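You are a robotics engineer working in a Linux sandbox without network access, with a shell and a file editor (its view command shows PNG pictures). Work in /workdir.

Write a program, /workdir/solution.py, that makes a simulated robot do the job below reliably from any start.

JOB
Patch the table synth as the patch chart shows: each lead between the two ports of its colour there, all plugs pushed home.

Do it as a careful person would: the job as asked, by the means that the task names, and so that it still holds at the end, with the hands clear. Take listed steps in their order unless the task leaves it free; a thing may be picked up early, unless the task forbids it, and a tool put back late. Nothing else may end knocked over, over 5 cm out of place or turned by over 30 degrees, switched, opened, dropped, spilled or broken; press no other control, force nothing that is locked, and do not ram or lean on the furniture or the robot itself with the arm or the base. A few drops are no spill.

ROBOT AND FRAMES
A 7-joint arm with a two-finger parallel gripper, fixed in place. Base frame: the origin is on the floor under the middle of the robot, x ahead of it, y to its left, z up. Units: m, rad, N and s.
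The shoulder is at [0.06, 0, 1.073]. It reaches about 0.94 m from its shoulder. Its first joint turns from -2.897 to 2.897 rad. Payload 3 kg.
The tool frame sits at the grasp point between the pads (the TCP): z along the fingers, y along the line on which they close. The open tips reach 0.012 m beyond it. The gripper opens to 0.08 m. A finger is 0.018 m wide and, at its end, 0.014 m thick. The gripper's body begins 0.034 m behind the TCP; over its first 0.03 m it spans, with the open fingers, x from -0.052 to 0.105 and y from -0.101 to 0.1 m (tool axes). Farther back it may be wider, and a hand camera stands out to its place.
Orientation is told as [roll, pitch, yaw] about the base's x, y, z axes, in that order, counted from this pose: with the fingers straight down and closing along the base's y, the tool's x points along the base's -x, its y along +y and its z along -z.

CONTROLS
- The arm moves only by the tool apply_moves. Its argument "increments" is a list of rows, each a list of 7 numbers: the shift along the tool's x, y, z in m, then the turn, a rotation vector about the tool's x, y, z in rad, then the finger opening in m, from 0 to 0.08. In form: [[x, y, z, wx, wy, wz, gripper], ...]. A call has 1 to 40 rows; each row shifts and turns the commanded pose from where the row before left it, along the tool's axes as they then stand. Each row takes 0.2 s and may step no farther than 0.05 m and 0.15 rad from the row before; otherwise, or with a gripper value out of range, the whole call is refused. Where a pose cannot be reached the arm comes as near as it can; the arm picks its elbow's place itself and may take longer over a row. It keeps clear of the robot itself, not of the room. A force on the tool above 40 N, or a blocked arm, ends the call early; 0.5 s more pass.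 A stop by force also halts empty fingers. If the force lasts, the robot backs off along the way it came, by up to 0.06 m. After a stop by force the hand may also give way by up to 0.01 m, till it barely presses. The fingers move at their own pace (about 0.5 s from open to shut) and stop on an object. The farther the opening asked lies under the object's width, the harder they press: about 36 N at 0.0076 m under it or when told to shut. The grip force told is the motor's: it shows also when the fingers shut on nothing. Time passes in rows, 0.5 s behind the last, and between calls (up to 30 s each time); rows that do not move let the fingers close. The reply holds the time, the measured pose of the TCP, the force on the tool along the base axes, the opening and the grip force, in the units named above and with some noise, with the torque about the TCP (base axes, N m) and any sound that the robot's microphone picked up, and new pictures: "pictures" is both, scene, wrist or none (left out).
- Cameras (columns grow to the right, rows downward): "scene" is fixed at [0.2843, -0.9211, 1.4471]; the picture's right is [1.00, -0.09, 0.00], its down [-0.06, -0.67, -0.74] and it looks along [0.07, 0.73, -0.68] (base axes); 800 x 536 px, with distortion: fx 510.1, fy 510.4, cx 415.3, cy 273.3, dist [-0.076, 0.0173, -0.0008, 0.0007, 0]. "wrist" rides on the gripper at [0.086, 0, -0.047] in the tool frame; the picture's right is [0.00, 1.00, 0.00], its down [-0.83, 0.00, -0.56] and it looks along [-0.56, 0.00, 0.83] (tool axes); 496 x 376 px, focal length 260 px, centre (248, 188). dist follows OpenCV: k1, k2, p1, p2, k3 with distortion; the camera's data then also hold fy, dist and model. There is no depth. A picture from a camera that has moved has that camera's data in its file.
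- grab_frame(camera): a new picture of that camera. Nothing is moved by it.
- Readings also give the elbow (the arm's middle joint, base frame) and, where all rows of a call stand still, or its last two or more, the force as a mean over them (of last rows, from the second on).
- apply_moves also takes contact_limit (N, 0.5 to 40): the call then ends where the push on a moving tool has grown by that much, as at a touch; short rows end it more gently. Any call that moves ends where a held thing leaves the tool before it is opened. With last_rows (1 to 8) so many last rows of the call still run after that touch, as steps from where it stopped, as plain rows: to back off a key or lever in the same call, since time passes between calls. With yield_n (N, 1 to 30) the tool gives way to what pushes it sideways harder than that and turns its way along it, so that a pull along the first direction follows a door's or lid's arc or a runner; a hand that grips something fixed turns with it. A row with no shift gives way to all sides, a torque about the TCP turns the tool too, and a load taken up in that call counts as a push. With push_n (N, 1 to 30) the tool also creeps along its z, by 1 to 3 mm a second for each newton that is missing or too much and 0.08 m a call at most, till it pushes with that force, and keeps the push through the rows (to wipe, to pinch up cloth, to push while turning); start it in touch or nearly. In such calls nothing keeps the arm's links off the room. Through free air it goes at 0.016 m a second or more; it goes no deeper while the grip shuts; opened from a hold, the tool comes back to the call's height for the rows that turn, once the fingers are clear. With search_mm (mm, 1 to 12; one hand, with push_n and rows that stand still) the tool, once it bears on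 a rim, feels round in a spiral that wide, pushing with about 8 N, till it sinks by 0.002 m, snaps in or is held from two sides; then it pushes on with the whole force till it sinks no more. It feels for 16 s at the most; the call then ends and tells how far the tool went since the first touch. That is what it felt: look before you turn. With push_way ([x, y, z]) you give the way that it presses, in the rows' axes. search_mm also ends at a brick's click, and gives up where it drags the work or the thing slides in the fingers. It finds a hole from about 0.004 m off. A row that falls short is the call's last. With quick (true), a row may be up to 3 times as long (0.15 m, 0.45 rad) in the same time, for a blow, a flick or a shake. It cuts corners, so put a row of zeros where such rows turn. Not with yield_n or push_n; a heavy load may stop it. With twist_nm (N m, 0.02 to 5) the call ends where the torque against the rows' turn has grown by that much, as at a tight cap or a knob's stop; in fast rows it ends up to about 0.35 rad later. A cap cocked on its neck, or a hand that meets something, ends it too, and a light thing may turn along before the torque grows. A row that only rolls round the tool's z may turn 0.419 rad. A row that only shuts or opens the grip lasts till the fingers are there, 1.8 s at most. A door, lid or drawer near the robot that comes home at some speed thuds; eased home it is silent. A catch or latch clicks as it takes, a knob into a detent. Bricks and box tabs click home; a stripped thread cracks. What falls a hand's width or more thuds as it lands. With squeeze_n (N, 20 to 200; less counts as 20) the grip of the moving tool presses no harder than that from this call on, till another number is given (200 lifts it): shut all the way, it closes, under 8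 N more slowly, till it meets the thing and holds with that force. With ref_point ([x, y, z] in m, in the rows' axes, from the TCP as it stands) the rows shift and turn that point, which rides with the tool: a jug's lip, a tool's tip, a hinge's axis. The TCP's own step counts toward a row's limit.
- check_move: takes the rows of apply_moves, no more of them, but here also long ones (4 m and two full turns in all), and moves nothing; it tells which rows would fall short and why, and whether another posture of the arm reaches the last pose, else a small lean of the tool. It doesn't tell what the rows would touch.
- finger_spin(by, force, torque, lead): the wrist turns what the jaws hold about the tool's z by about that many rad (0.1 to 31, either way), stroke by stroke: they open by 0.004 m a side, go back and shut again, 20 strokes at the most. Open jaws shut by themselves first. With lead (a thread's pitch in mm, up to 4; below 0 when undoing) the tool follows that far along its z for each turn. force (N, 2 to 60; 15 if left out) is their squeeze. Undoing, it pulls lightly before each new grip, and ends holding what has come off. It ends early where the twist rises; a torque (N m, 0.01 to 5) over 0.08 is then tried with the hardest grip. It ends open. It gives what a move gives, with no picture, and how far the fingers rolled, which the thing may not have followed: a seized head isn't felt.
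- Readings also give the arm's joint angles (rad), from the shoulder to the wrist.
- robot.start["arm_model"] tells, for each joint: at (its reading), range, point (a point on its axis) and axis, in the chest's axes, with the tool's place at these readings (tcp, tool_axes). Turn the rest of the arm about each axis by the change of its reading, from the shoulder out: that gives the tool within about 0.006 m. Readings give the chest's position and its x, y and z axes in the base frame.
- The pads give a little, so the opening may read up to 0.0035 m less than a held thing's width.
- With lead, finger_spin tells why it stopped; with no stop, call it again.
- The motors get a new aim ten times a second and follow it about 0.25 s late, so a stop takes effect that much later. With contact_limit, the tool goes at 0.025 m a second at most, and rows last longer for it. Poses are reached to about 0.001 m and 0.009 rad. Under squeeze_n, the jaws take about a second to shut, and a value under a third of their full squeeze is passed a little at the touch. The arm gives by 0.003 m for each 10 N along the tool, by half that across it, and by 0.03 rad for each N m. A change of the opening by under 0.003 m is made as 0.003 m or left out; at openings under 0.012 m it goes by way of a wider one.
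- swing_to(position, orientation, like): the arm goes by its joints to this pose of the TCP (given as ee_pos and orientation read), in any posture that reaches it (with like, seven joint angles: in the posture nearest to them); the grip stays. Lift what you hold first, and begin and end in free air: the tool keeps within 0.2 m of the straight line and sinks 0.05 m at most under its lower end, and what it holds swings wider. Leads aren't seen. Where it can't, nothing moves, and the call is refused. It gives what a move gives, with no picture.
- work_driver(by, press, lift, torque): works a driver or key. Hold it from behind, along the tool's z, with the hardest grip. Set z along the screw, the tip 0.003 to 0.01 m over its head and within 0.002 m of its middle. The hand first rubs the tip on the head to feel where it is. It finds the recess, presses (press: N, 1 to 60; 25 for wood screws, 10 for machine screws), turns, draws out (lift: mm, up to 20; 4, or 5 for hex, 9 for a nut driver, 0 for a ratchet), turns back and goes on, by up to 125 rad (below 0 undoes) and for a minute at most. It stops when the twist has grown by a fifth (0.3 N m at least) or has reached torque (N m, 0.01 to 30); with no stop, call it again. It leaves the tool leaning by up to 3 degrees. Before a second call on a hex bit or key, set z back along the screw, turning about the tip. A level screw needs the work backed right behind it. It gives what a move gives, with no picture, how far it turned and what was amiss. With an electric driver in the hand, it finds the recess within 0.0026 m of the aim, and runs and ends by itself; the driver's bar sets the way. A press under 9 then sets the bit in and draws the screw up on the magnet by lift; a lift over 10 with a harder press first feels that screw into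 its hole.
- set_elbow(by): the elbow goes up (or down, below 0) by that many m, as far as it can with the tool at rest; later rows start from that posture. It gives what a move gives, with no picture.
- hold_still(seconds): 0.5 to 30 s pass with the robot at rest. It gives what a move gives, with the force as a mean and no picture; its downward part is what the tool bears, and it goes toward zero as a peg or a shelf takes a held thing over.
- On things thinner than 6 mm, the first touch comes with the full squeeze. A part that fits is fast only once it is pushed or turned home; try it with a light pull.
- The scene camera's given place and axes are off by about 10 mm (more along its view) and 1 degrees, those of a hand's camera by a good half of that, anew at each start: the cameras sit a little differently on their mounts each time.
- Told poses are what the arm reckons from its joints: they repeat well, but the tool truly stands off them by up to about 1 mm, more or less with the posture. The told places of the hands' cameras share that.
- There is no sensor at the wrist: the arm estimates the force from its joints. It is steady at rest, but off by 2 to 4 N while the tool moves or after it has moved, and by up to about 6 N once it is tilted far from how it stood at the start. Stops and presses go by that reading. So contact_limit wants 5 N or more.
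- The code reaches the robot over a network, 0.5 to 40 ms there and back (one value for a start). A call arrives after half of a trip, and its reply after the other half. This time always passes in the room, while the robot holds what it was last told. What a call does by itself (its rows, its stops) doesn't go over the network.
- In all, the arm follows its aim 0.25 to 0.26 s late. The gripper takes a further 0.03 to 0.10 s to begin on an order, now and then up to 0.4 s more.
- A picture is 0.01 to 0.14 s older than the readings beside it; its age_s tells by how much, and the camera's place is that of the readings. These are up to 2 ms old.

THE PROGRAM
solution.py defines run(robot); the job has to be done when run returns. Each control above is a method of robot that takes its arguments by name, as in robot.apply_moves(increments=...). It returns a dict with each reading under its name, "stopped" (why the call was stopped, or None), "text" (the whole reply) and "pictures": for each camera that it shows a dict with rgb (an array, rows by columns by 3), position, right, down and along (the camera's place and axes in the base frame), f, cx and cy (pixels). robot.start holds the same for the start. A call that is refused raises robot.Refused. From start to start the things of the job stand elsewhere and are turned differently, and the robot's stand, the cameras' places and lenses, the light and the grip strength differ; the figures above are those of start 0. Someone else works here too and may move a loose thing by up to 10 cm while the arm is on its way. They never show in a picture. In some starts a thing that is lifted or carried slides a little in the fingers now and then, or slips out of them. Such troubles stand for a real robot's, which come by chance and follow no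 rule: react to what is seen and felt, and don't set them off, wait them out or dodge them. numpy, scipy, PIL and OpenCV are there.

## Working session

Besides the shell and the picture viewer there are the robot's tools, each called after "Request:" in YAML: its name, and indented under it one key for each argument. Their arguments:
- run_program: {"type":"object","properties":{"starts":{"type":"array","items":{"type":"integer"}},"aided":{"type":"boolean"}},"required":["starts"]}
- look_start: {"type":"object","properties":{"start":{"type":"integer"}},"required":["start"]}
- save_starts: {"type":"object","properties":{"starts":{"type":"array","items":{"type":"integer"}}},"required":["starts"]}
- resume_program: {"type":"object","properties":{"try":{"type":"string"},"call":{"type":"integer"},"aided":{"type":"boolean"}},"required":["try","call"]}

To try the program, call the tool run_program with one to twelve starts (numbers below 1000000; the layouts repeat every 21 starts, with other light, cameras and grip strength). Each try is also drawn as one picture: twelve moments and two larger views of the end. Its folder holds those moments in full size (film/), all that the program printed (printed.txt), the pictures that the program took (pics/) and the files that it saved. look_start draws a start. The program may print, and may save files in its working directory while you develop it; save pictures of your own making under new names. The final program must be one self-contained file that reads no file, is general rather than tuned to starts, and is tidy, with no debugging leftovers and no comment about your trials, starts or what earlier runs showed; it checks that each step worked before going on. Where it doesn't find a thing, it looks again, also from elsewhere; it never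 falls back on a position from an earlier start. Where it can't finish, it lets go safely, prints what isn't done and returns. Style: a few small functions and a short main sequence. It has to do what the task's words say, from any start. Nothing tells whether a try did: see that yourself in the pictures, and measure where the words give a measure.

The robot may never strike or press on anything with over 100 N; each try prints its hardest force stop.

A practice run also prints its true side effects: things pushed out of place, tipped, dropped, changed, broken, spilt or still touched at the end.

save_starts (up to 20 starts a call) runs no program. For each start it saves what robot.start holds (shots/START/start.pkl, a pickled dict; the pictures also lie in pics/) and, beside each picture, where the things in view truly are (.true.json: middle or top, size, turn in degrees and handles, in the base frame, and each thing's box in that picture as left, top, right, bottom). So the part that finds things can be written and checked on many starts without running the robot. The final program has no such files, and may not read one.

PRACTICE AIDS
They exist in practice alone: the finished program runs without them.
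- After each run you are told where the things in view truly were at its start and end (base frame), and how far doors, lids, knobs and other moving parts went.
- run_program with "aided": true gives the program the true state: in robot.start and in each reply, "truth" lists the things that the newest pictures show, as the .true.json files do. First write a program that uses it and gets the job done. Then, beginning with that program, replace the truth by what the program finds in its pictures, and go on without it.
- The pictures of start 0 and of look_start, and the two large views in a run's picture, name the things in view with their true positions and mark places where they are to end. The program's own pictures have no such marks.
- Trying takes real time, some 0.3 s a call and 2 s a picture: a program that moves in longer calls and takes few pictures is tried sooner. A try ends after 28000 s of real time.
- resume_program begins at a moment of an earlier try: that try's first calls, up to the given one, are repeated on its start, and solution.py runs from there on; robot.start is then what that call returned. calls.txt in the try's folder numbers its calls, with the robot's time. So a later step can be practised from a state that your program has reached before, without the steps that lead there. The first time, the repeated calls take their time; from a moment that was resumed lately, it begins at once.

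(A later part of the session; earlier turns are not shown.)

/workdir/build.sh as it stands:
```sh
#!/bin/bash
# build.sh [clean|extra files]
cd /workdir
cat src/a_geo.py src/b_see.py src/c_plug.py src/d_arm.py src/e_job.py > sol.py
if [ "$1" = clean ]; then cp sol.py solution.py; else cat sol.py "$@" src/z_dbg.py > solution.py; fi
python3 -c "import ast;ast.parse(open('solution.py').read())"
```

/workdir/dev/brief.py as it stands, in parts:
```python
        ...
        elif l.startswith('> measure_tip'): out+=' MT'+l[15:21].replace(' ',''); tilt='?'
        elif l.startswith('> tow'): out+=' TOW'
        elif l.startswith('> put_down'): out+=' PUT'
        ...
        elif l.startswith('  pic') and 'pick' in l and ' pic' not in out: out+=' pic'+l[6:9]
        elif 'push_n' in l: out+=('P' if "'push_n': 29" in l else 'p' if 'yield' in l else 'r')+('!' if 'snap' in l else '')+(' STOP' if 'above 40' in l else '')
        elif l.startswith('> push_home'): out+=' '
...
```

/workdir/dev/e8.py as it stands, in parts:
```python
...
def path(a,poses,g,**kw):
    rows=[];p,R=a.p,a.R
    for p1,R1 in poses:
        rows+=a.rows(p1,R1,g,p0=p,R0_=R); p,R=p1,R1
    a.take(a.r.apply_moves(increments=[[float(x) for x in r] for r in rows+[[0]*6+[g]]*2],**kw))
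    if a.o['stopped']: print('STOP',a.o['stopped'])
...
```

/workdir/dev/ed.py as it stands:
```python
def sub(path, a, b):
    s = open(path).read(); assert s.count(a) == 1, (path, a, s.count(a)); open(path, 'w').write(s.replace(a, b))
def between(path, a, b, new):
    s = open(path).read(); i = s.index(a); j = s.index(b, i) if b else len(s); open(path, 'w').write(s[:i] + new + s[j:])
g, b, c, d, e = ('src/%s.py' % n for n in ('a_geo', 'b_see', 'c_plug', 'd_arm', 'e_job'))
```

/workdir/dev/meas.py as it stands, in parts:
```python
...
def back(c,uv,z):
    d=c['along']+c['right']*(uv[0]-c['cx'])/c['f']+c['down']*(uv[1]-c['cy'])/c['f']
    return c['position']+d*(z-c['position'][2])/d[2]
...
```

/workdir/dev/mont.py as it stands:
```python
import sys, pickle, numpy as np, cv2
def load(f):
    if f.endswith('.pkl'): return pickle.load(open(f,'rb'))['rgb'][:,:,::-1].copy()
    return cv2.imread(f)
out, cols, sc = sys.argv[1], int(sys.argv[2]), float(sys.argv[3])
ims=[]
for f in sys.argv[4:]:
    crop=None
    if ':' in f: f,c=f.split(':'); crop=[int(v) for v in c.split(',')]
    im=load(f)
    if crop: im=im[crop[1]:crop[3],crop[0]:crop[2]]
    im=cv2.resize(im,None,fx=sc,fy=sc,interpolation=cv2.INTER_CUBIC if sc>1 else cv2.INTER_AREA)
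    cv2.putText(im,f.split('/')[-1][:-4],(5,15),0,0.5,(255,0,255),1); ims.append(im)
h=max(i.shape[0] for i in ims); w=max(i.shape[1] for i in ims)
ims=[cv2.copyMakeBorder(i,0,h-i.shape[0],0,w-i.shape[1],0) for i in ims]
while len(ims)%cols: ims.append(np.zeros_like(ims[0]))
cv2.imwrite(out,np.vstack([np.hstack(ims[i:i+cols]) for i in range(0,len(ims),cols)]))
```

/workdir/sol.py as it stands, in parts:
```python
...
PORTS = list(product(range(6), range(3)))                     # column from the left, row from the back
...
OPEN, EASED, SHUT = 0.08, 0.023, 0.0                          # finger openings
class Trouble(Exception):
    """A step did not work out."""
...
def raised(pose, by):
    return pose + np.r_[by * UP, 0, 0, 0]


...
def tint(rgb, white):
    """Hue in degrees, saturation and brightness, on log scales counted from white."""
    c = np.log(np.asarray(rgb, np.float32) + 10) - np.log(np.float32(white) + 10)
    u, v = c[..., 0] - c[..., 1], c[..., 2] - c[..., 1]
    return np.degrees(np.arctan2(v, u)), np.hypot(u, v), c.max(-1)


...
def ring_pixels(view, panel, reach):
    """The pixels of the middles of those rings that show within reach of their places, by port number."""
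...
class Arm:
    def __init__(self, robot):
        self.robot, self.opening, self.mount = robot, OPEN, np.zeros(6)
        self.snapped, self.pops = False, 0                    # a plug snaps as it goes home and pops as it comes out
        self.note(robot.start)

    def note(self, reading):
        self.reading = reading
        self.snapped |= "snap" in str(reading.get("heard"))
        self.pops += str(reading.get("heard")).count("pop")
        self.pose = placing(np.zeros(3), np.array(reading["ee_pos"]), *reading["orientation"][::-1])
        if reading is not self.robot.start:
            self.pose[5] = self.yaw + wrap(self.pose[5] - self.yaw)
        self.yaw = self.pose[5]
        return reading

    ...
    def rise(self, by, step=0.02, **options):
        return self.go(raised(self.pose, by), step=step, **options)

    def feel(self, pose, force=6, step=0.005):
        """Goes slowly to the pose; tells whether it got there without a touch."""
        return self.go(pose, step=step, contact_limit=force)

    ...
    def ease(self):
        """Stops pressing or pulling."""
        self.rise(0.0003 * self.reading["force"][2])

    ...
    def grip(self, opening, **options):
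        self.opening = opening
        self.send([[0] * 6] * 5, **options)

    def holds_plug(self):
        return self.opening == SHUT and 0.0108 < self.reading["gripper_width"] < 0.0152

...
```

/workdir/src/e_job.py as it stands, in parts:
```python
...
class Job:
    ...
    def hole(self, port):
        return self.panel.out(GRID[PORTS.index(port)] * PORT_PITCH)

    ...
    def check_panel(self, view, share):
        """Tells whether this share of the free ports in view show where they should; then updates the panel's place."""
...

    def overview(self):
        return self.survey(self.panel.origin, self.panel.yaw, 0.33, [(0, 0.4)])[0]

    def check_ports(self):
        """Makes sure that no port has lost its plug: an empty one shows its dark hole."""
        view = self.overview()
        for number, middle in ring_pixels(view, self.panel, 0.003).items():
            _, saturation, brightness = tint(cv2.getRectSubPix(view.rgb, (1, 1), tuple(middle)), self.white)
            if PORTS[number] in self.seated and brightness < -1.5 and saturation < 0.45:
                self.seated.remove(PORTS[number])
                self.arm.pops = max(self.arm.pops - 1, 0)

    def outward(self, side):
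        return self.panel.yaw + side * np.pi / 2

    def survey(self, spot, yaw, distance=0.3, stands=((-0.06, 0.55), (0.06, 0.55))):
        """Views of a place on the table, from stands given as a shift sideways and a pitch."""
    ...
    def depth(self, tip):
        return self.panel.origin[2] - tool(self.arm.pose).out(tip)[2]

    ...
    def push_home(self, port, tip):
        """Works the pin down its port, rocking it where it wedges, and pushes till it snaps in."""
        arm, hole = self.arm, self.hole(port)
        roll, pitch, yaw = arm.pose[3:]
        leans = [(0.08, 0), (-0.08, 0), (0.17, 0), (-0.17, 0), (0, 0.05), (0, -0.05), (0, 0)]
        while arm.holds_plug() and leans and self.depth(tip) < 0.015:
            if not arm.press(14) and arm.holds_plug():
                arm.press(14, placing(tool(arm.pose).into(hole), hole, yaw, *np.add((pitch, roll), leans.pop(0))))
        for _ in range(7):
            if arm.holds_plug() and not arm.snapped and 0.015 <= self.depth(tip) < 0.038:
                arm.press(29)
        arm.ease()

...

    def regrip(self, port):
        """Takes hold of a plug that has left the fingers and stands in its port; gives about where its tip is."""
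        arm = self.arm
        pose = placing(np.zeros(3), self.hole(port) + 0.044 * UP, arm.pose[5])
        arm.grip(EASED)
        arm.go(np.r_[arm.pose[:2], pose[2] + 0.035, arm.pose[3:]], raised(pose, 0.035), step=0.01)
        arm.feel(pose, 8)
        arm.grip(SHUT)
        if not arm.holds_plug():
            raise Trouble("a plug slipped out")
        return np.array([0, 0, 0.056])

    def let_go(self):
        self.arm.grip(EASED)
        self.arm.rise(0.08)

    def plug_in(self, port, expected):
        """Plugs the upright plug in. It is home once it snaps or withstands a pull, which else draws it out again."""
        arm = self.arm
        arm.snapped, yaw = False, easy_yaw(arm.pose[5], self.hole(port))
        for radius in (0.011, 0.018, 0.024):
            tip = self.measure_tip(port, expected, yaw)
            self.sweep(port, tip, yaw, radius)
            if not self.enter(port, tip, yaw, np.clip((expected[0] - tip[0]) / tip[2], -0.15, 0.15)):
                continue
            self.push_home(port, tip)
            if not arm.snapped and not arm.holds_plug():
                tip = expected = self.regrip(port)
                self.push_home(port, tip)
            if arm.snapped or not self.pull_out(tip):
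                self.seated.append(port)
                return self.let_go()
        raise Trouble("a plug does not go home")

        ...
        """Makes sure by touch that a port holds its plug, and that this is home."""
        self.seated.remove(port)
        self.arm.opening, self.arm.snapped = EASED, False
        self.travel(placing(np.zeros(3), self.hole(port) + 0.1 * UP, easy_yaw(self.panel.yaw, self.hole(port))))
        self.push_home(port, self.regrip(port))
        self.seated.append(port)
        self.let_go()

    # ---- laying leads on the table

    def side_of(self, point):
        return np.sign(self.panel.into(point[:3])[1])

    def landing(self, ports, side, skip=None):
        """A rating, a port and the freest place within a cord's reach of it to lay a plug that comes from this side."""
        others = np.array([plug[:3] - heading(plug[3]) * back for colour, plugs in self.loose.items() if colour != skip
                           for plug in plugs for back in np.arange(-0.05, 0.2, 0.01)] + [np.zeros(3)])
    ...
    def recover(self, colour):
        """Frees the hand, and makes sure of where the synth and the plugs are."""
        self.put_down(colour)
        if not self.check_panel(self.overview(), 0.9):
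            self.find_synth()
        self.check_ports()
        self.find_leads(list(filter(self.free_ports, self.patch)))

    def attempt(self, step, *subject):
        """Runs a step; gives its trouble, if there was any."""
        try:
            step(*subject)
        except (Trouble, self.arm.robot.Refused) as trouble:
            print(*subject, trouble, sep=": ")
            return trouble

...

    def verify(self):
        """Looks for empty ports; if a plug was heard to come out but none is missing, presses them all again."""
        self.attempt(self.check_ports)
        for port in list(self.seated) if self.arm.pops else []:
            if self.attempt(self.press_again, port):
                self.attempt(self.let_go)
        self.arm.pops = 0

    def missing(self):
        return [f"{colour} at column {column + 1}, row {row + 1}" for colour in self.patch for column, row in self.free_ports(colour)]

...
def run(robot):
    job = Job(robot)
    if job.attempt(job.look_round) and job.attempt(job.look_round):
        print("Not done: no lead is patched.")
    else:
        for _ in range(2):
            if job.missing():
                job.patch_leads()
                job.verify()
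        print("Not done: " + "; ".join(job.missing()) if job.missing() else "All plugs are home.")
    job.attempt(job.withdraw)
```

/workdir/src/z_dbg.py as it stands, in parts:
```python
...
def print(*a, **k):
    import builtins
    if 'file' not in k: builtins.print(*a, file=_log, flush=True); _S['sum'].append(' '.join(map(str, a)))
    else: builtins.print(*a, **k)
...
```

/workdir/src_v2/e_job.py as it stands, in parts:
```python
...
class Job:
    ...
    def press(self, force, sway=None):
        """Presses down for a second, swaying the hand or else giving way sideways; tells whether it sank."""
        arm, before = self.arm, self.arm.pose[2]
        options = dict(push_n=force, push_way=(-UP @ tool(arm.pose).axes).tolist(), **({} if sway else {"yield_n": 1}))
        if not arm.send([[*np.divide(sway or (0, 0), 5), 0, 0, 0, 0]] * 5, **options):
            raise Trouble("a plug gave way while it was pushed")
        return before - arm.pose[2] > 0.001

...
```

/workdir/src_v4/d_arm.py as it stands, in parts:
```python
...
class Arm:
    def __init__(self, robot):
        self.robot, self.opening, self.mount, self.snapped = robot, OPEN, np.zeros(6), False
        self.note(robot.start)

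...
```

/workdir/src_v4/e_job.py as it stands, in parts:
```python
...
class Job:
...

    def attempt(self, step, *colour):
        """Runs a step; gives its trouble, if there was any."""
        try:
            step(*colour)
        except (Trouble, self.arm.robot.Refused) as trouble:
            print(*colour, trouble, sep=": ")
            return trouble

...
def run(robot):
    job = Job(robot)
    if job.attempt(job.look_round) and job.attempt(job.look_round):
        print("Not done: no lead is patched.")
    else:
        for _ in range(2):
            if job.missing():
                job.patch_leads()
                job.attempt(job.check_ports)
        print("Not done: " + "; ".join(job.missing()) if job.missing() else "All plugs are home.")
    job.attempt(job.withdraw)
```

```bash
cd /workdir; grep -v "truth in hand\|^< find_pin" runs/026_start53/log.txt | cut -c1-170 | head -150
```

```text
  pic 001_
> enter [[3, 1], [-0.0063 -0.0004  0.0616], -0.8590, 0.0067] call 2 t 1155.8 q [0.641, 0.086, -0.192, 2.728, 0.047, 0.33, 1.272]
   5 {'contact_limit': 6} [0.4217, 0.1692, 0.8233] [0.0, 0.007, -0.857] F [1.1, -0.5, -2.0] 0.0132  stopped in row 7: the force on the tool changed by as much as was aske
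< enter True cpu 0.0
  pic 002_
> push_home [[3, 1], [-0.0063 -0.0004  0.0616]] call 6 t 1159.6 q [0.627, 0.134, -0.169, 2.721, 0.106, 0.291, 1.215]
   7 {'push_n': 14, 'yield_n': 3} [0.4219, 0.1696, 0.8163] [-0.007, 0.007, -0.857] F [-0.7, -1.7, 11.3] 0.0132  None
   8 {'push_n': 29, 'yield_n': 3} [0.4219, 0.1699, 0.8082] [-0.002, 0.0, -0.859] F [-2.9, -3.1, 26.7] 0.0132  None
   9 {'push_n': 29, 'yield_n': 3} [0.4216, 0.1694, 0.8075] [0.001, 0.0, -0.859] F [-1.8, -1.2, 27.8] 0.0132  None
   10 {'push_n': 29, 'yield_n': 3} [0.4214, 0.1691, 0.8065] [0.001, 0.0, -0.859] F [-1.6, -1.3, 28.5] 0.0132  None
   11 {'push_n': 29, 'yield_n': 3} [0.4214, 0.1691, 0.8065] [0.003, 0.0, -0.86] F [-1.6, -1.3, 28.6] 0.0132  None
   12 {'push_n': 29, 'yield_n': 3} [0.4213, 0.169, 0.8057] [0.003, 0.0, -0.86] F [-2.1, -0.9, 28.3] 0.0132  None
   13 {'push_n': 29, 'yield_n': 3} [0.4213, 0.169, 0.8056] [0.003, 0.0, -0.86] F [-2.1, -0.8, 28.6] 0.0132  None
   14 {'push_n': 29, 'yield_n': 3} [0.4213, 0.169, 0.8056] [0.003, 0.0, -0.86] F [-2.0, -0.9, 28.4] 0.0132  None
   15 {} [0.4212, 0.1691, 0.8061] [0.0, -0.001, -0.857] F [4.3, 0.8, 6.4] 0.0132  None
  pic 003_
> pull_out [[-0.0063 -0.0004  0.0616]] call 16 t 1172.7 q [0.627, 0.195, -0.161, 2.714, 0.126, 0.237, 1.206]
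   17 {'push_n': 10, 'yield_n': 3} [0.421, 0.1694, 0.8068] [-0.012, 0.004, -0.858] F [2.4, -0.4, -9.6] 0.0132  None
   18 {'push_n': 10, 'yield_n': 3} [0.421, 0.1694, 0.8068] [-0.012, 0.005, -0.858] F [1.9, -0.7, -10.2] 0.0132  None
   19 {'push_n': 14, 'yield_n': 3} [0.4212, 0.1693, 0.8087] [-0.012, 0.005, -0.858] F [1.3, 0.1, -12.6] 0.0132  None
   20 {'push_n': 14, 'yield_n': 3} [0.4214, 0.1695, 0.8102] [-0.012, 0.005, -0.858] F [1.0, -1.3, -12.5] 0.0132  None
   21 {'push_n': 18, 'yield_n': 3} [0.4216, 0.1697, 0.8199] [-0.014, 0.005, -0.859] F [-0.7, -1.7, -4.0] 0.0132  None
   22 {'push_n': 18, 'yield_n': 3} [0.4212, 0.1692, 0.8376] [-0.014, 0.003, -0.859] F [0.7, -0.5, -0.9] 0.0132  None
< pull_out True cpu 0.0
  pic 004_
> measure_tip [[3, 1], [-0.0059  0.      0.0593], -0.8590] call 24 t 1182.7 q [0.646, 0.087, -0.197, 2.719, 0.051, 0.351, 1.262]
  pic 005_measure_tip
   28 {'contact_limit': 6} [0.4127, 0.1612, 0.8324] [0.003, -0.004, -0.859] F [0.9, -0.6, 0.2] 0.0132  stopped in row 6: the force on the tool changed by as much as was a
  pic 006_measure_tip
  pic 007_measure_tip
< measure_tip [-0.0062  0.0001  0.0587] cpu 0.4
  pic 008_
> enter [[3, 1], [-0.0062  0.0001  0.0587], -0.8590, 0.0050] call 34 t 1196.8 q [0.606, 0.091, -0.157, 2.73, 0.033, 0.319, 1.278]
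   36 {'contact_limit': 6} [0.4214, 0.1694, 0.8189] [0.0, 0.005, -0.859] F [1.2, 0.1, -5.5] 0.0132  stopped in row 8: the force on the tool changed by as much as was aske
< enter True cpu 0.0
  pic 009_
> push_home [[3, 1], [-0.0062  0.0001  0.0587]] call 37 t 1199.8 q [0.592, 0.148, -0.136, 2.719, 0.091, 0.276, 1.229]
   38 {'push_n': 14, 'yield_n': 3} [0.4218, 0.1695, 0.8126] [-0.002, 0.003, -0.859] F [-2.1, -0.2, 12.2] 0.0132  None
   39 {'push_n': 29, 'yield_n': 3} [0.4221, 0.1697, 0.8057] [0.007, -0.001, -0.861] F [-3.6, -2.2, 28.2] 0.0132  None
   40 {'push_n': 29, 'yield_n': 3} [0.4209, 0.1693, 0.8048] [0.011, 0.0, -0.859] F [-2.5, -0.2, 26.7] 0.0132  None
   41 {'push_n': 29, 'yield_n': 3} [0.4209, 0.1693, 0.8045] [0.012, -0.002, -0.861] F [0.0, -2.6, 27.2] 0.0132  None
   42 {'push_n': 29, 'yield_n': 3} [0.421, 0.1694, 0.8043] [0.012, -0.004, -0.861] F [-0.5, -2.7, 29.7] 0.0132  None
   43 {'push_n': 29, 'yield_n': 3} [0.421, 0.1693, 0.8043] [0.012, -0.002, -0.861] F [-2.7, -0.5, 29.8] 0.0132  None
   44 {'push_n': 29, 'yield_n': 3} [0.4208, 0.1691, 0.8042] [0.014, -0.002, -0.861] F [1.2, -0.9, 28.9] 0.0132  None
   45 {'push_n': 29, 'yield_n': 3} [0.4208, 0.1691, 0.8042] [0.014, -0.002, -0.861] F [1.2, -0.8, 28.9] 0.0132  None
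   46 {} [0.421, 0.1692, 0.8051] [0.009, 0.0, -0.858] F [5.6, 0.1, 6.8] 0.0132  None
  pic 010_
> pull_out [[-0.0062  0.0001  0.0587]] call 47 t 1212.8 q [0.586, 0.197, -0.122, 2.719, 0.119, 0.22, 1.21]
   48 {'push_n': 10, 'yield_n': 3} [0.4208, 0.1691, 0.8056] [-0.002, 0.007, -0.859] F [1.1, -0.7, -10.7] 0.0132  None
   49 {'push_n': 10, 'yield_n': 3} [0.4208, 0.1692, 0.8056] [-0.004, 0.007, -0.859] F [0.8, -1.1, -11.2] 0.0132  None
   50 {'push_n': 14, 'yield_n': 3} [0.4206, 0.1695, 0.8068] [-0.004, 0.007, -0.859] F [1.0, -1.3, -13.5] 0.0132  None
   51 {'push_n': 14, 'yield_n': 3} [0.4209, 0.1691, 0.8077] [-0.004, 0.007, -0.859] F [1.3, -1.4, -13.6] 0.0132  None
   52 {'push_n': 18, 'yield_n': 3} [0.4207, 0.1693, 0.8151] [-0.004, 0.006, -0.859] F [-0.9, -1.2, -4.7] 0.0132  None
   53 {'push_n': 18, 'yield_n': 3} [0.4207, 0.1688, 0.8315] [-0.004, 0.006, -0.859] F [0.8, -0.9, -2.0] 0.0132  None
< pull_out True cpu 0.0
> measure_tip [[3, 1], [-0.0059  0.      0.0593], -0.8590] call 54 t 1222.8 q [0.6, 0.105, -0.15, 2.726, 0.063, 0.318, 1.25]
  pic 011_measure_tip
   58 {'contact_limit': 6} [0.412, 0.1619, 0.8314] [0.0, -0.003, -0.859] F [0.7, -0.5, 0.2] 0.0132  stopped in row 7: the force on the tool changed by as much as was aske
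  pic 012_measure_tip
  pic 013_measure_tip
< measure_tip [-0.0064 -0.0001  0.0577] cpu 0.3
  pic 014_
> enter [[3, 1], [-0.0064 -0.0001  0.0577], -0.8590, 0.0091] call 64 t 1237.0 q [0.552, 0.094, -0.103, 2.73, 0.042, 0.321, 1.267]
< enter True cpu 0.0
  pic 015_
> push_home [[3, 1], [-0.0064 -0.0001  0.0577]] call 69 t 1241.9 q [0.538, 0.162, -0.086, 2.716, 0.096, 0.269, 1.218]
   70 {'push_n': 29, 'yield_n': 3} [0.4217, 0.169, 0.8015] [0.007, 0.012, -0.862] F [-3.6, -1.1, 17.6] 0.0132 snap None
  pic 016_
PULL TEST
> pull_out [[-0.0064 -0.0001  0.0577]] call 72 t 1244.3 q [0.539, 0.209, -0.08, 2.716, 0.108, 0.209, 1.22]
   73 {'push_n': 10, 'yield_n': 3} [0.421, 0.1691, 0.8036] [0.003, 0.005, -0.862] F [3.8, 0.4, -9.5] 0.0132  None
   74 {'push_n': 10, 'yield_n': 3} [0.4213, 0.1694, 0.8039] [-0.002, 0.005, -0.864] F [0.2, -2.8, -12.0] 0.0132  None
   75 {'push_n': 14, 'yield_n': 3} [0.4213, 0.1694, 0.8056] [0.0, 0.005, -0.862] F [1.0, -1.7, -12.3] 0.0132  None
   76 {'push_n': 14, 'yield_n': 3} [0.4212, 0.1693, 0.8075] [0.0, 0.005, -0.862] F [0.5, -1.4, -12.7] 0.0132  None
   77 {'push_n': 18, 'yield_n': 3} [0.4214, 0.1693, 0.8164] [0.0, 0.005, -0.862] F [0.1, -1.6, -5.0] 0.0132  None
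   78 {'push_n': 18, 'yield_n': 3} [0.4219, 0.1694, 0.8331] [0.002, 0.004, -0.862] F [0.0, -0.5, -1.6] 0.0132 pop None
< pull_out True cpu 0.0
  pic 017_
> measure_tip [[3, 1], [-0.0059  0.      0.0593], -0.8620] call 80 t 1254.3 q [0.56, 0.101, -0.113, 2.724, 0.051, 0.318, 1.262]
  pic 018_measure_tip
   84 {'contact_limit': 6} [0.4122, 0.1614, 0.8313] [0.0, -0.003, -0.862] F [-0.3, 0.7, -0.4] 0.0132  stopped in row 7: the force on the tool changed by as much as was as
  pic 019_measure_tip
  pic 020_measure_tip
< measure_tip [-0.0061  0.0001  0.0576] cpu 0.3
> enter [[3, 1], [-0.0061  0.0001  0.0576], -0.8620, 0.0036] call 89 t 1266.7 q [0.518, 0.094, -0.075, 2.728, 0.033, 0.323, 1.274]
< enter True cpu 0.0
> push_home [[3, 1], [-0.0061  0.0001  0.0576]] call 93 t 1271.6 q [0.511, 0.161, -0.063, 2.723, 0.063, 0.253, 1.25]
   94 {'push_n': 29, 'yield_n': 3} [0.4218, 0.1694, 0.8046] [0.007, 0.0, -0.862] F [-5.7, -1.0, 24.1] 0.0132  None
   95 {'push_n': 29, 'yield_n': 3} [0.4214, 0.1694, 0.8044] [0.012, -0.005, -0.864] F [-2.4, -0.4, 28.1] 0.0132  None
   96 {'push_n': 29, 'yield_n': 3} [0.4214, 0.1694, 0.8044] [0.012, -0.005, -0.864] F [-2.2, -0.2, 28.2] 0.0132  None
   97 {'push_n': 29, 'yield_n': 3} [0.4213, 0.1694, 0.8044] [0.014, -0.005, -0.864] F [-2.0, -0.1, 28.0] 0.0132  None
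   98 {'push_n': 29, 'yield_n': 3} [0.4213, 0.1694, 0.8044] [0.012, -0.005, -0.864] F [-2.8, -0.4, 30.6] 0.0132  None
   99 {'push_n': 29, 'yield_n': 3} [0.4213, 0.1693, 0.8044] [0.014, -0.005, -0.864] F [-2.1, -0.1, 27.9] 0.0132  None
   100 {'push_n': 29, 'yield_n': 3} [0.4208, 0.1695, 0.8044] [0.014, -0.007, -0.866] F [-1.4, -1.9, 30.6] 0.0132  None
   101 {} [0.4207, 0.1692, 0.805] [0.014, -0.004, -0.864] F [4.7, 2.6, 6.3] 0.0132  None
> pull_out [[-0.0061  0.0001  0.0576]] call 101 t 1283.1 q [0.524, 0.195, -0.072, 2.724, 0.063, 0.209, 1.257]
   102 {'push_n': 10, 'yield_n': 3} [0.4204, 0.1689, 0.806] [0.002, 0.001, -0.865] F [0.0, -1.5, -11.2] 0.0132  None
   103 {'push_n': 10, 'yield_n': 3} [0.4206, 0.1691, 0.8066] [0.004, 0.002, -0.864] F [-0.3, -1.5, -10.8] 0.0132  None
   104 {'push_n': 14, 'yield_n': 3} [0.4209, 0.1695, 0.8085] [0.0, 0.002, -0.866] F [-0.9, -2.1, -12.0] 0.0132  None
   105 {'push_n': 14, 'yield_n': 3} [0.4207, 0.1694, 0.8107] [0.004, 0.002, -0.866] F [0.5, -1.1, -12.8] 0.0132  None
   106 {'push_n': 18, 'yield_n': 3} [0.4209, 0.1694, 0.824] [0.003, 0.0, -0.864] F [-0.9, -0.2, -1.6] 0.0132  None
   107 {'push_n': 18, 'yield_n': 3} [0.4212, 0.1699, 0.8431] [0.005, 0.0, -0.866] F [0.4, -0.1, -2.2] 0.0132  None
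< pull_out True cpu 0.1
> measure_tip [[3, 1], [-0.0059  0.      0.0593], -0.8620] call 108 t 1293.1 q [0.536, 0.068, -0.091, 2.731, 0.021, 0.337, 1.29]
  pic 021_measure_tip
   112 {'contact_limit': 6} [0.4115, 0.1612, 0.8316] [0.004, 0.007, -0.855] F [-0.5, -1.0, 0.9] 0.0132  stopped in row 7: the force on the tool changed by as much as was 
  pic 022_measure_tip
  pic 023_measure_tip
< measure_tip [-0.0064 -0.0001  0.0579] cpu 0.4
> enter [[3, 1], [-0.0064 -0.0001  0.0579], -0.8620, 0.0082] call 117 t 1307.1 q [0.496, 0.093, -0.051, 2.731, 0.037, 0.318, 1.274]
< enter True cpu 0.0
> push_home [[3, 1], [-0.0064 -0.0001  0.0579]] call 120 t 1311.1 q [0.49, 0.159, -0.044, 2.721, 0.051, 0.262, 1.262]
   121 {'push_n': 29, 'yield_n': 3} [0.4209, 0.1691, 0.8016] [0.007, 0.007, -0.864] F [-0.3, -2.1, 0.2] 0.0132 snap stopped in row 5: the force on the tool passed its lim
> check_ports [] call 124 t 1316.9 q [0.489, -0.061, -0.054, 2.735, 0.01, 0.464, 1.292]
  pic 024_check_ports
> press_again [[4, 1]] call 126 t 1321.4 q [0.635, -0.044, -0.108, 2.327, -0.082, 1.258, -0.141]
> regrip [[4, 1]] call 127 t 1324.1 q [0.545, 0.005, -0.232, 2.679, 0.005, 0.454, -0.407]
< regrip [0.    0.    0.056] cpu 0.0
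> push_home [[4, 1], [0.    0.    0.056]] call 131 t 1330.9 q [0.578, 0.188, -0.234, 2.667, 0.157, 0.291, -0.513]
   132 {'push_n': 14, 'yield_n': 3} [0.4558, 0.1282, 0.8176] [-0.002, -0.009, 0.712] F [-2.3, -3.4, 15.6] 0.0125  None
   133 {'push_n': 14} [0.457, 0.1291, 0.8176] [0.002, 0.084, 0.716] F [-5.6, -6.5, 13.0] 0.0125  None
   134 {'push_n': 14, 'yield_n': 3} [0.4569, 0.129, 0.8176] [0.002, 0.079, 0.716] F [-3.2, -2.5, 13.8] 0.0125  None
   135 {'push_n': 14} [0.4541, 0.1268, 0.8172] [-0.002, -0.092, 0.721] F [5.7, 4.8, 14.4] 0.0125  None
   136 {'push_n': 14, 'yield_n': 3} [0.4542, 0.1268, 0.8172] [-0.002, -0.087, 0.719] F [2.2, 1.3, 13.5] 0.0125  None
   137 {'push_n': 14} [0.4584, 0.1302, 0.8162] [0.0, 0.183, 0.712] F [-12.4, -10.7, 20.3] 0.0125  None
   138 {'push_n': 14, 'yield_n': 3} [0.4581, 0.1302, 0.8162] [-0.003, 0.173, 0.714] F [-2.2, -4.7, 15.5] 0.0125  None
   139 {'push_n': 14} [0.4525, 0.1254, 0.8145] [-0.007, -0.19, 0.719] F [11.1, 13.0, 17.6] 0.0125  None
   140 {'push_n': 14, 'yield_n': 3} [0.4525, 0.1255, 0.8144] [-0.005, -0.182, 0.716] F [4.3, 1.8, 15.2] 0.0125  None
   141 {'push_n': 14} [0.4553, 0.1271, 0.8145] [0.058, 0.009, 0.707] F [-8.3, -2.7, 15.5] 0.0125  None
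   142 {'push_n': 29, 'yield_n': 3} [0.4552, 0.1271, 0.814] [0.053, -0.002, 0.707] F [-1.9, -1.0, 27.7] 0.0125  None
   143 {'push_n': 29, 'yield_n': 3} [0.4557, 0.1269, 0.8132] [0.052, -0.002, 0.709] F [-1.8, -0.5, 27.9] 0.0125  None
   144 {'push_n': 29, 'yield_n': 3} [0.4557, 0.1269, 0.8131] [0.052, -0.002, 0.707] F [-1.9, -0.6, 28.3] 0.0125  None
   145 {'push_n': 29, 'yield_n': 3} [0.4557, 0.1268, 0.8131] [0.052, -0.003, 0.707] F [-2.1, -0.7, 28.5] 0.0125  None
   146 {'push_n': 29, 'yield_n': 3} [0.4557, 0.1268, 0.8131] [0.052, -0.003, 0.707] F [-2.0, -0.6, 28.2] 0.0125  None
   147 {'push_n': 29, 'yield_n': 3} [0.4557, 0.1268, 0.8131] [0.052, -0.003, 0.707] F [-2.1, -0.5, 28.6] 0.0125  None
   148 {'push_n': 29, 'yield_n': 3} [0.4557, 0.1268, 0.813] [0.052, -0.003, 0.707] F [-2.8, -0.9, 31.1] 0.0125  None
   149 {} [0.4548, 0.1263, 0.8133] [0.052, 0.0, 0.705] F [3.8, -1.0, 6.0] 0.0125  None
> press_again [[0, 1]] call 151 t 1366.0 q [0.464, -0.042, -0.164, 2.665, 0.084, 0.553, -0.485]
> regrip [[0, 1]] call 152 t 1368.7 q [0.618, -0.072, 0.18, 2.779, 0.026, 0.429, 0.066]
! regrip: a plug slipped out
! press_again: a plug slipped out
(0, 1) a plug slipped out
> press_again [[4, 0]] call 158 t 1383.4 q [0.606, -0.155, 0.195, 2.773, 0.065, 0.524, 0.037]
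> regrip [[4, 0]] call 159 t 1385.9 q [0.394, 0.11, -0.04, 2.531, 0.01, 0.506, -0.363]
< regrip [0.    0.    0.056] cpu 0.0
> push_home [[4, 0], [0.    0.    0.056]] call 163 t 1397.6 q [0.449, 0.267, -0.086, 2.525, 0.051, 0.346, -0.387]
   164 {'push_n': 14, 'yield_n': 3} [0.4934, 0.1595, 0.8174] [-0.007, -0.009, 0.707] F [-2.2, -4.5, 13.9] 0.0139  None
   165 {'push_n': 14} [0.4949, 0.161, 0.8162] [-0.009, 0.078, 0.712] F [-6.0, -2.7, 14.7] 0.0142  None
   166 {'push_n': 14, 'yield_n': 3} [0.4952, 0.1614, 0.8157] [-0.01, 0.082, 0.712] F [-2.2, -2.2, 13.7] 0.0142  None
   167 {'push_n': 14} [0.4934, 0.1597, 0.8152] [-0.008, -0.096, 0.708] F [8.1, 6.1, 14.8] 0.0139  None
```

```bash
cd /workdir; grep "^> press_again\|^! \|^< regrip\|pop\|snap\|passed its\|thud" runs/026_start53/log.txt | cut -c1-150 | tail -48; R=runs/026_start53; C=:120,60,380,376; python3 dev/mont.py v/a.png 6 1.25 $(for n in 001 002 003 004 008 009 010 014 015 016; do echo $(ls $R/${n}_*.pkl)$C; done) $(ls $R/024_*.pkl):130,40,390,300 $(ls $R/025_*.pkl):130,40,390,300
```

```text
   70 {'push_n': 29, 'yield_n': 3} [0.4217, 0.169, 0.8015] [0.007, 0.012, -0.862] F [-3.6, -1.1, 17.6] 0.0132 snap None
   78 {'push_n': 18, 'yield_n': 3} [0.4219, 0.1694, 0.8331] [0.002, 0.004, -0.862] F [0.0, -0.5, -1.6] 0.0132 pop None
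   121 {'push_n': 29, 'yield_n': 3} [0.4209, 0.1691, 0.8016] [0.007, 0.007, -0.864] F [-0.3, -2.1, 0.2] 0.0132 snap stopped in row 5: the force on the
> press_again [[4, 1]] call 126 t 1321.4 q [0.635, -0.044, -0.108, 2.327, -0.082, 1.258, -0.141]
< regrip [0.    0.    0.056] cpu 0.0
> press_again [[0, 1]] call 151 t 1366.0 q [0.464, -0.042, -0.164, 2.665, 0.084, 0.553, -0.485]
! regrip: a plug slipped out
! press_again: a plug slipped out
> press_again [[4, 0]] call 158 t 1383.4 q [0.606, -0.155, 0.195, 2.773, 0.065, 0.524, 0.037]
< regrip [0.    0.    0.056] cpu 0.0
> press_again [[2, 1]] call 179 t 1423.3 q [0.501, 0.183, -0.124, 2.368, -0.063, 0.789, -0.279]
< regrip [0.    0.    0.056] cpu 0.0
> press_again [[1, 0]] call 201 t 1464.5 q [0.572, 0.023, -0.019, 2.608, -0.031, 0.73, -0.126]
   202 {} [0.4019, 0.2704, 0.8801] [-0.005, -0.01, 0.71] F [0.4, -0.7, -0.3] 0.0231 pop None
! regrip: a plug slipped out
! press_again: a plug slipped out
> press_again [[0, 0]] call 208 t 1477.2 q [0.597, -0.07, 0.075, 2.62, 0.012, 0.585, -0.051]
! regrip: a plug slipped out
! press_again: a plug slipped out
> press_again [[1, 1]] call 215 t 1491.2 q [0.625, -0.065, 0.161, 2.618, 0.017, 0.586, 0.059]
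< regrip [0.    0.    0.056] cpu 0.0
> press_again [[2, 0]] call 240 t 1534.2 q [0.353, -0.131, 0.323, 2.766, 0.185, 0.517, -0.199]
< regrip [0.    0.    0.056] cpu 0.0
> press_again [[3, 0]] call 263 t 1578.4 q [0.056, -0.04, 0.529, 2.759, 0.182, 0.243, -0.302]
< regrip [0.    0.    0.056] cpu 0.0
> press_again [[1, 2]] call 290 t 1625.2 q [-0.028, 0.019, 0.487, 2.601, -0.115, 0.522, -0.148]
< regrip [0.    0.    0.056] cpu 0.0
> press_again [[5, 1]] call 313 t 1664.9 q [0.599, 0.007, -0.052, 3.011, -0.393, -0.049, 0.223]
< regrip [0.    0.    0.056] cpu 0.0
> press_again [[3, 1]] call 336 t 1706.4 q [0.244, -0.026, -0.024, 2.712, 0.281, 0.319, -0.754]
! regrip: a plug slipped out
! press_again: a plug slipped out
```

View /workdir/v/a.png

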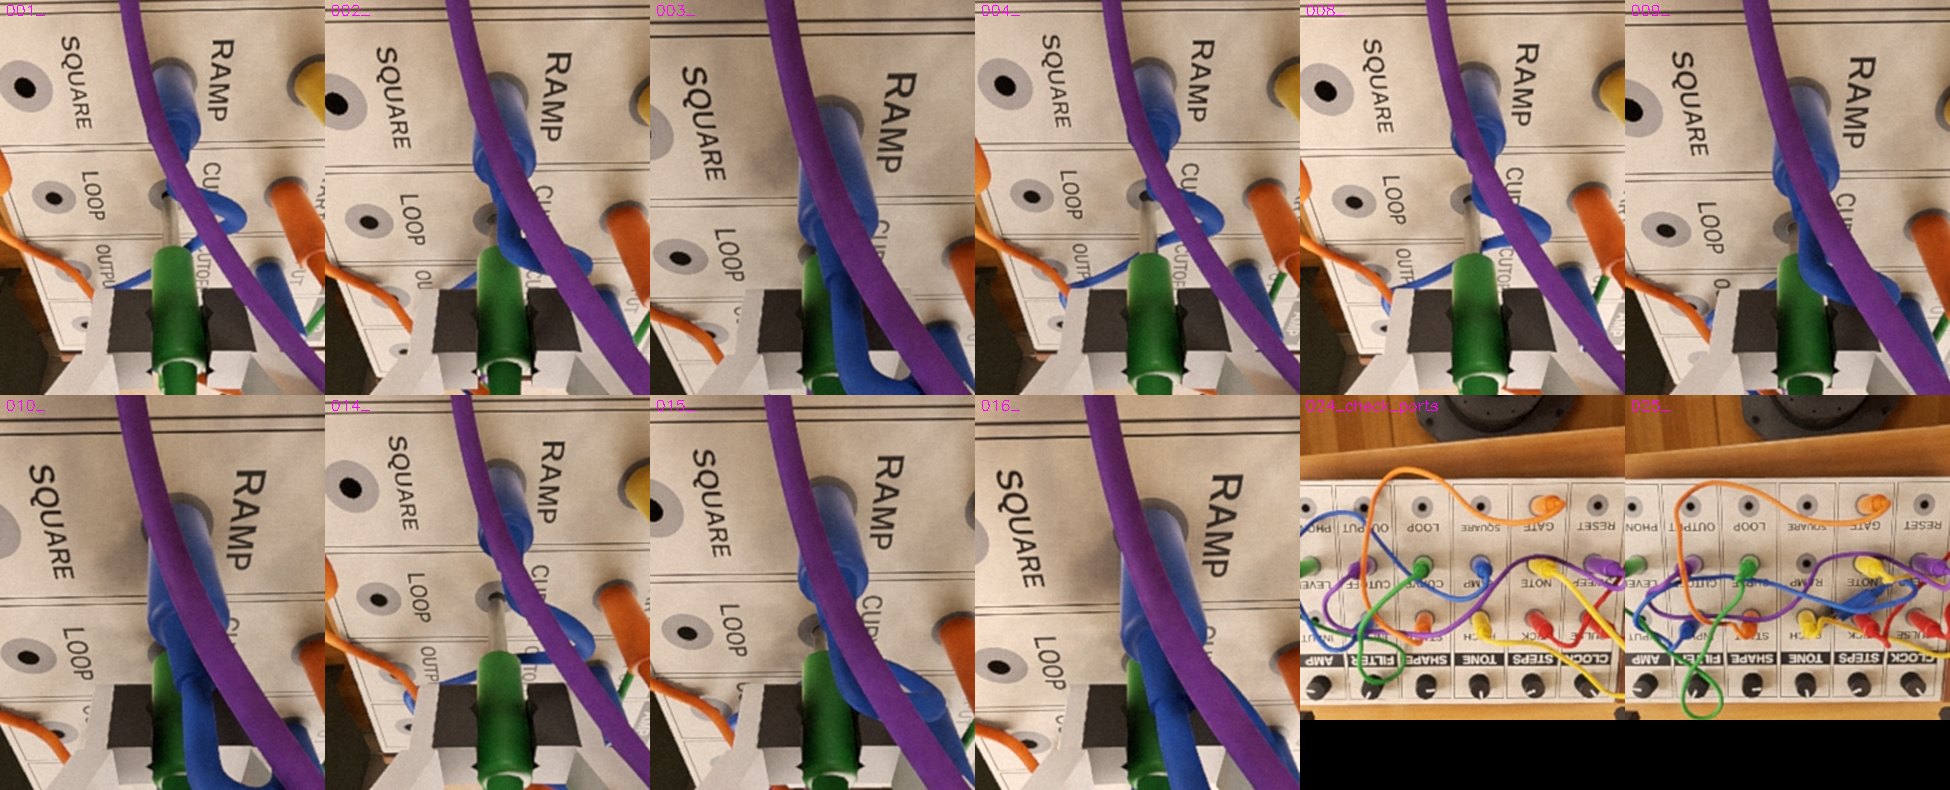

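```bash
cd /workdir && cat > /tmp/ed5.py <<'EOF'
import sys; sys.path.insert(0,'dev')
from ed import *
sub(d,'''self.robot, self.opening, self.mount = robot, OPEN, np.zeros(6)
        self.snapped, self.pops = False, 0                    # a plug snaps as it goes home and pops as it comes out
''','''self.robot, self.opening, self.mount, self.snapped = robot, OPEN, np.zeros(6), False
''')
sub(d,'''        self.pops += str(reading.get("heard")).count("pop")
''','')
between(e,'    def overview(self):','    def outward','''    def check_ports(self):
        """Makes sure of the synth's place, and that no port has lost its plug: an empty one shows its dark hole."""
        for view in self.survey(self.panel.origin, self.panel.yaw, 0.3, ((-0.04, 0.45), (0.04, 0.2))):
            for number, middle in ring_pixels(view, self.panel, 0.003).items():
                _, saturation, brightness = tint(cv2.getRectSubPix(view.rgb, (1, 1), tuple(middle)), self.white)
                if PORTS[number] in self.seated and brightness < -1.5 and saturation < 0.45:
                    self.seated.remove(PORTS[number])

''')
sub(e,'''"""Makes sure of the synth's place, and that no port has lost its plug''','''"""Makes sure that no port has lost its plug''')
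sub(e,'''        if not self.check_panel(self.overview(), 0.9):
''','''        if not self.check_panel(*self.survey(self.panel.origin, self.panel.yaw, 0.33, [(0, 0.4)]), 0.9):
''')
between(e,'''        for _ in range(7):
            if arm.holds_plug() and not arm.snapped''','    def regrip','''        idle = 0
        while arm.holds_plug() and not arm.snapped and idle < 4 and 0.015 <= self.depth(tip) < 0.038:
            idle += not arm.press(29)
        arm.ease()

    def pull_out(self, port, tip):
        """Draws a plug out of its port; tells whether it came, and else pushes it back."""
        arm = self.arm
        for force in (14, 14, 18, 18, 22, 22, 26, 26):
            if self.depth(tip) > 0.015:
                arm.press(-force)
        if self.depth(tip) < 0.015 and arm.reading["force"][2] > -9:
            arm.feel(raised(arm.pose, self.depth(tip) + 0.005), 14)
            return True
        self.push_home(port, tip)

''')
between(e,'    def let_go(self):','    def plug_in','')
sub(e,'for radius in (0.011, 0.018, 0.024):','for radius in (0.011, 0.02, 0.026, 0.026):')
between(e,'            if arm.snapped or not self.pull_out(tip):','    # ---- laying','''            if arm.snapped or not self.pull_out(port, tip):
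                self.seated.append(port)
                arm.grip(EASED)
                arm.rise(0.08)
                return
        raise Trouble("a plug does not go home")

''')
between(e,'    def verify(self):','    def missing','')
sub(e,'job.verify()','job.attempt(job.check_ports)')
sub(e,'*subject):','*colour):'); sub(e,'step(*subject)','step(*colour)'); sub(e,'print(*subject','print(*colour')
EOF
python3 /tmp/ed5.py; ./build.sh; sed -n '/def push_home/,/# ---- laying/p' src/e_job.py; sed -n '/def recover/,$p' src/e_job.py
```

```text
    def push_home(self, port, tip):
        """Works the pin down its port, rocking it where it wedges, and pushes till it snaps in."""
        arm, hole = self.arm, self.hole(port)
        roll, pitch, yaw = arm.pose[3:]
        leans = [(0.08, 0), (-0.08, 0), (0.17, 0), (-0.17, 0), (0, 0.05), (0, -0.05), (0, 0)]
        while arm.holds_plug() and leans and self.depth(tip) < 0.015:
            if not arm.press(14) and arm.holds_plug():
                arm.press(14, placing(tool(arm.pose).into(hole), hole, yaw, *np.add((pitch, roll), leans.pop(0))))
        idle = 0
        while arm.holds_plug() and not arm.snapped and idle < 4 and 0.015 <= self.depth(tip) < 0.038:
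            idle += not arm.press(29)
        arm.ease()

    def pull_out(self, port, tip):
        """Draws a plug out of its port; tells whether it came, and else pushes it back."""
        arm = self.arm
        for force in (14, 14, 18, 18, 22, 22, 26, 26):
            if self.depth(tip) > 0.015:
                arm.press(-force)
        if self.depth(tip) < 0.015 and arm.reading["force"][2] > -9:
            arm.feel(raised(arm.pose, self.depth(tip) + 0.005), 14)
            return True
        self.push_home(port, tip)

    def regrip(self, port):
        """Takes hold of a plug that has left the fingers and stands in its port; gives about where its tip is."""
        arm = self.arm
        pose = placing(np.zeros(3), self.hole(port) + 0.044 * UP, arm.pose[5])
        arm.grip(EASED)
        arm.go(np.r_[arm.pose[:2], pose[2] + 0.035, arm.pose[3:]], raised(pose, 0.035), step=0.01)
        arm.feel(pose, 8)
        arm.grip(SHUT)
        if not arm.holds_plug():
            raise Trouble("a plug slipped out")
        return np.array([0, 0, 0.056])

    def plug_in(self, port, expected):
        """Plugs the upright plug in. It is home once it snaps or withstands a pull, which else draws it out again."""
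        arm = self.arm
        arm.snapped, yaw = False, easy_yaw(arm.pose[5], self.hole(port))
        for radius in (0.011, 0.02, 0.026, 0.026):
            tip = self.measure_tip(port, expected, yaw)
            self.sweep(port, tip, yaw, radius)
            if not self.enter(port, tip, yaw, np.clip((expected[0] - tip[0]) / tip[2], -0.15, 0.15)):
                continue
            self.push_home(port, tip)
            if not arm.snapped and not arm.holds_plug():
                tip = expected = self.regrip(port)
                self.push_home(port, tip)
            if arm.snapped or not self.pull_out(port, tip):
                self.seated.append(port)
                arm.grip(EASED)
                arm.rise(0.08)
                return
        raise Trouble("a plug does not go home")

    # ---- laying leads on the table
    def recover(self, colour):
        """Frees the hand, and makes sure of where the synth and the plugs are."""
        self.put_down(colour)
        if not self.check_panel(*self.survey(self.panel.origin, self.panel.yaw, 0.33, [(0, 0.4)]), 0.9):
            self.find_synth()
        self.check_ports()
        self.find_leads(list(filter(self.free_ports, self.patch)))

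    def attempt(self, step, *colour):
        """Runs a step; gives its trouble, if there was any."""
        try:
            step(*colour)
        except (Trouble, self.arm.robot.Refused) as trouble:
            print(*colour, trouble, sep=": ")
            return trouble

    def look_round(self):
        self.find_synth()
        self.read_chart()
        self.find_leads(self.patch)
        self.lanes = self.panel.into(np.reshape([plug[:3] for plugs in self.loose.values() for plug in plugs], (-1, 3)))

    def patch_leads(self):
        failures = dict.fromkeys(self.patch, 0)
        while waiting := [colour for colour in self.patch if self.free_ports(colour) and failures[colour] < 4]:
            colour = max(waiting, key=lambda colour: self.readiness(colour) - 0.02 * failures[colour])
            trouble = self.attempt(self.patch_plug, colour)
            if trouble:
                failures[colour] += 1
                self.attempt(self.recover, colour)
            if isinstance(trouble, Awkward):
                self.attempt(self.tow, colour)
                self.attempt(self.recover, colour)

    def missing(self):
        return [f"{colour} at column {column + 1}, row {row + 1}" for colour in self.patch for column, row in self.free_ports(colour)]

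    def withdraw(self):
        self.arm.grip(OPEN)
        self.arm.go(within_reach(np.r_[self.arm.pose[:2], 1.1, 0, 0, self.arm.pose[5]]))


def run(robot):
    job = Job(robot)
    if job.attempt(job.look_round) and job.attempt(job.look_round):
        print("Not done: no lead is patched.")
    else:
        for _ in range(2):
            if job.missing():
                job.patch_leads()
                job.attempt(job.check_ports)
        print("Not done: " + "; ".join(job.missing()) if job.missing() else "All plugs are home.")
    job.attempt(job.withdraw)
```

```bash
cd /workdir && cat > /tmp/ed6.py <<'EOF'
import sys; sys.path.insert(0,'dev')
from ed import *
sub(e,'''            idle += not arm.press(29)
''','''            before = self.depth(tip)
            arm.press(29)
            if idle and not arm.snapped:
                arm.rise(-0.0025)
            idle += self.depth(tip) - before < 0.001
''')
between(e,'        for force in (14, 14, 18','    def regrip','''        for force in (14, 14, 18, 18, 22, 22, 26, 26, 26, 26):
            arm.press(-force)
            if self.depth(tip) < 0.003:
                break
        if self.depth(tip) < 0.003 and arm.reading["force"][2] > -9:
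            return True
        self.push_home(port, tip)

''')
EOF
python3 /tmp/ed6.py; ./build.sh; sed -i "s/elif l.startswith('> tow'): out+=' TOW'/elif l.startswith('> tow'): out+=' TOW'\n        elif l.startswith('> pull_out'): out+=' OUT'\n        elif ' pop ' in l: out+=' POP'\n        elif l.startswith('> find_synth') and out: out+=' REFIND'/; s/'above 40' in l/'passed its limit' in l/g" dev/brief.py
```

```text
(no output)
```

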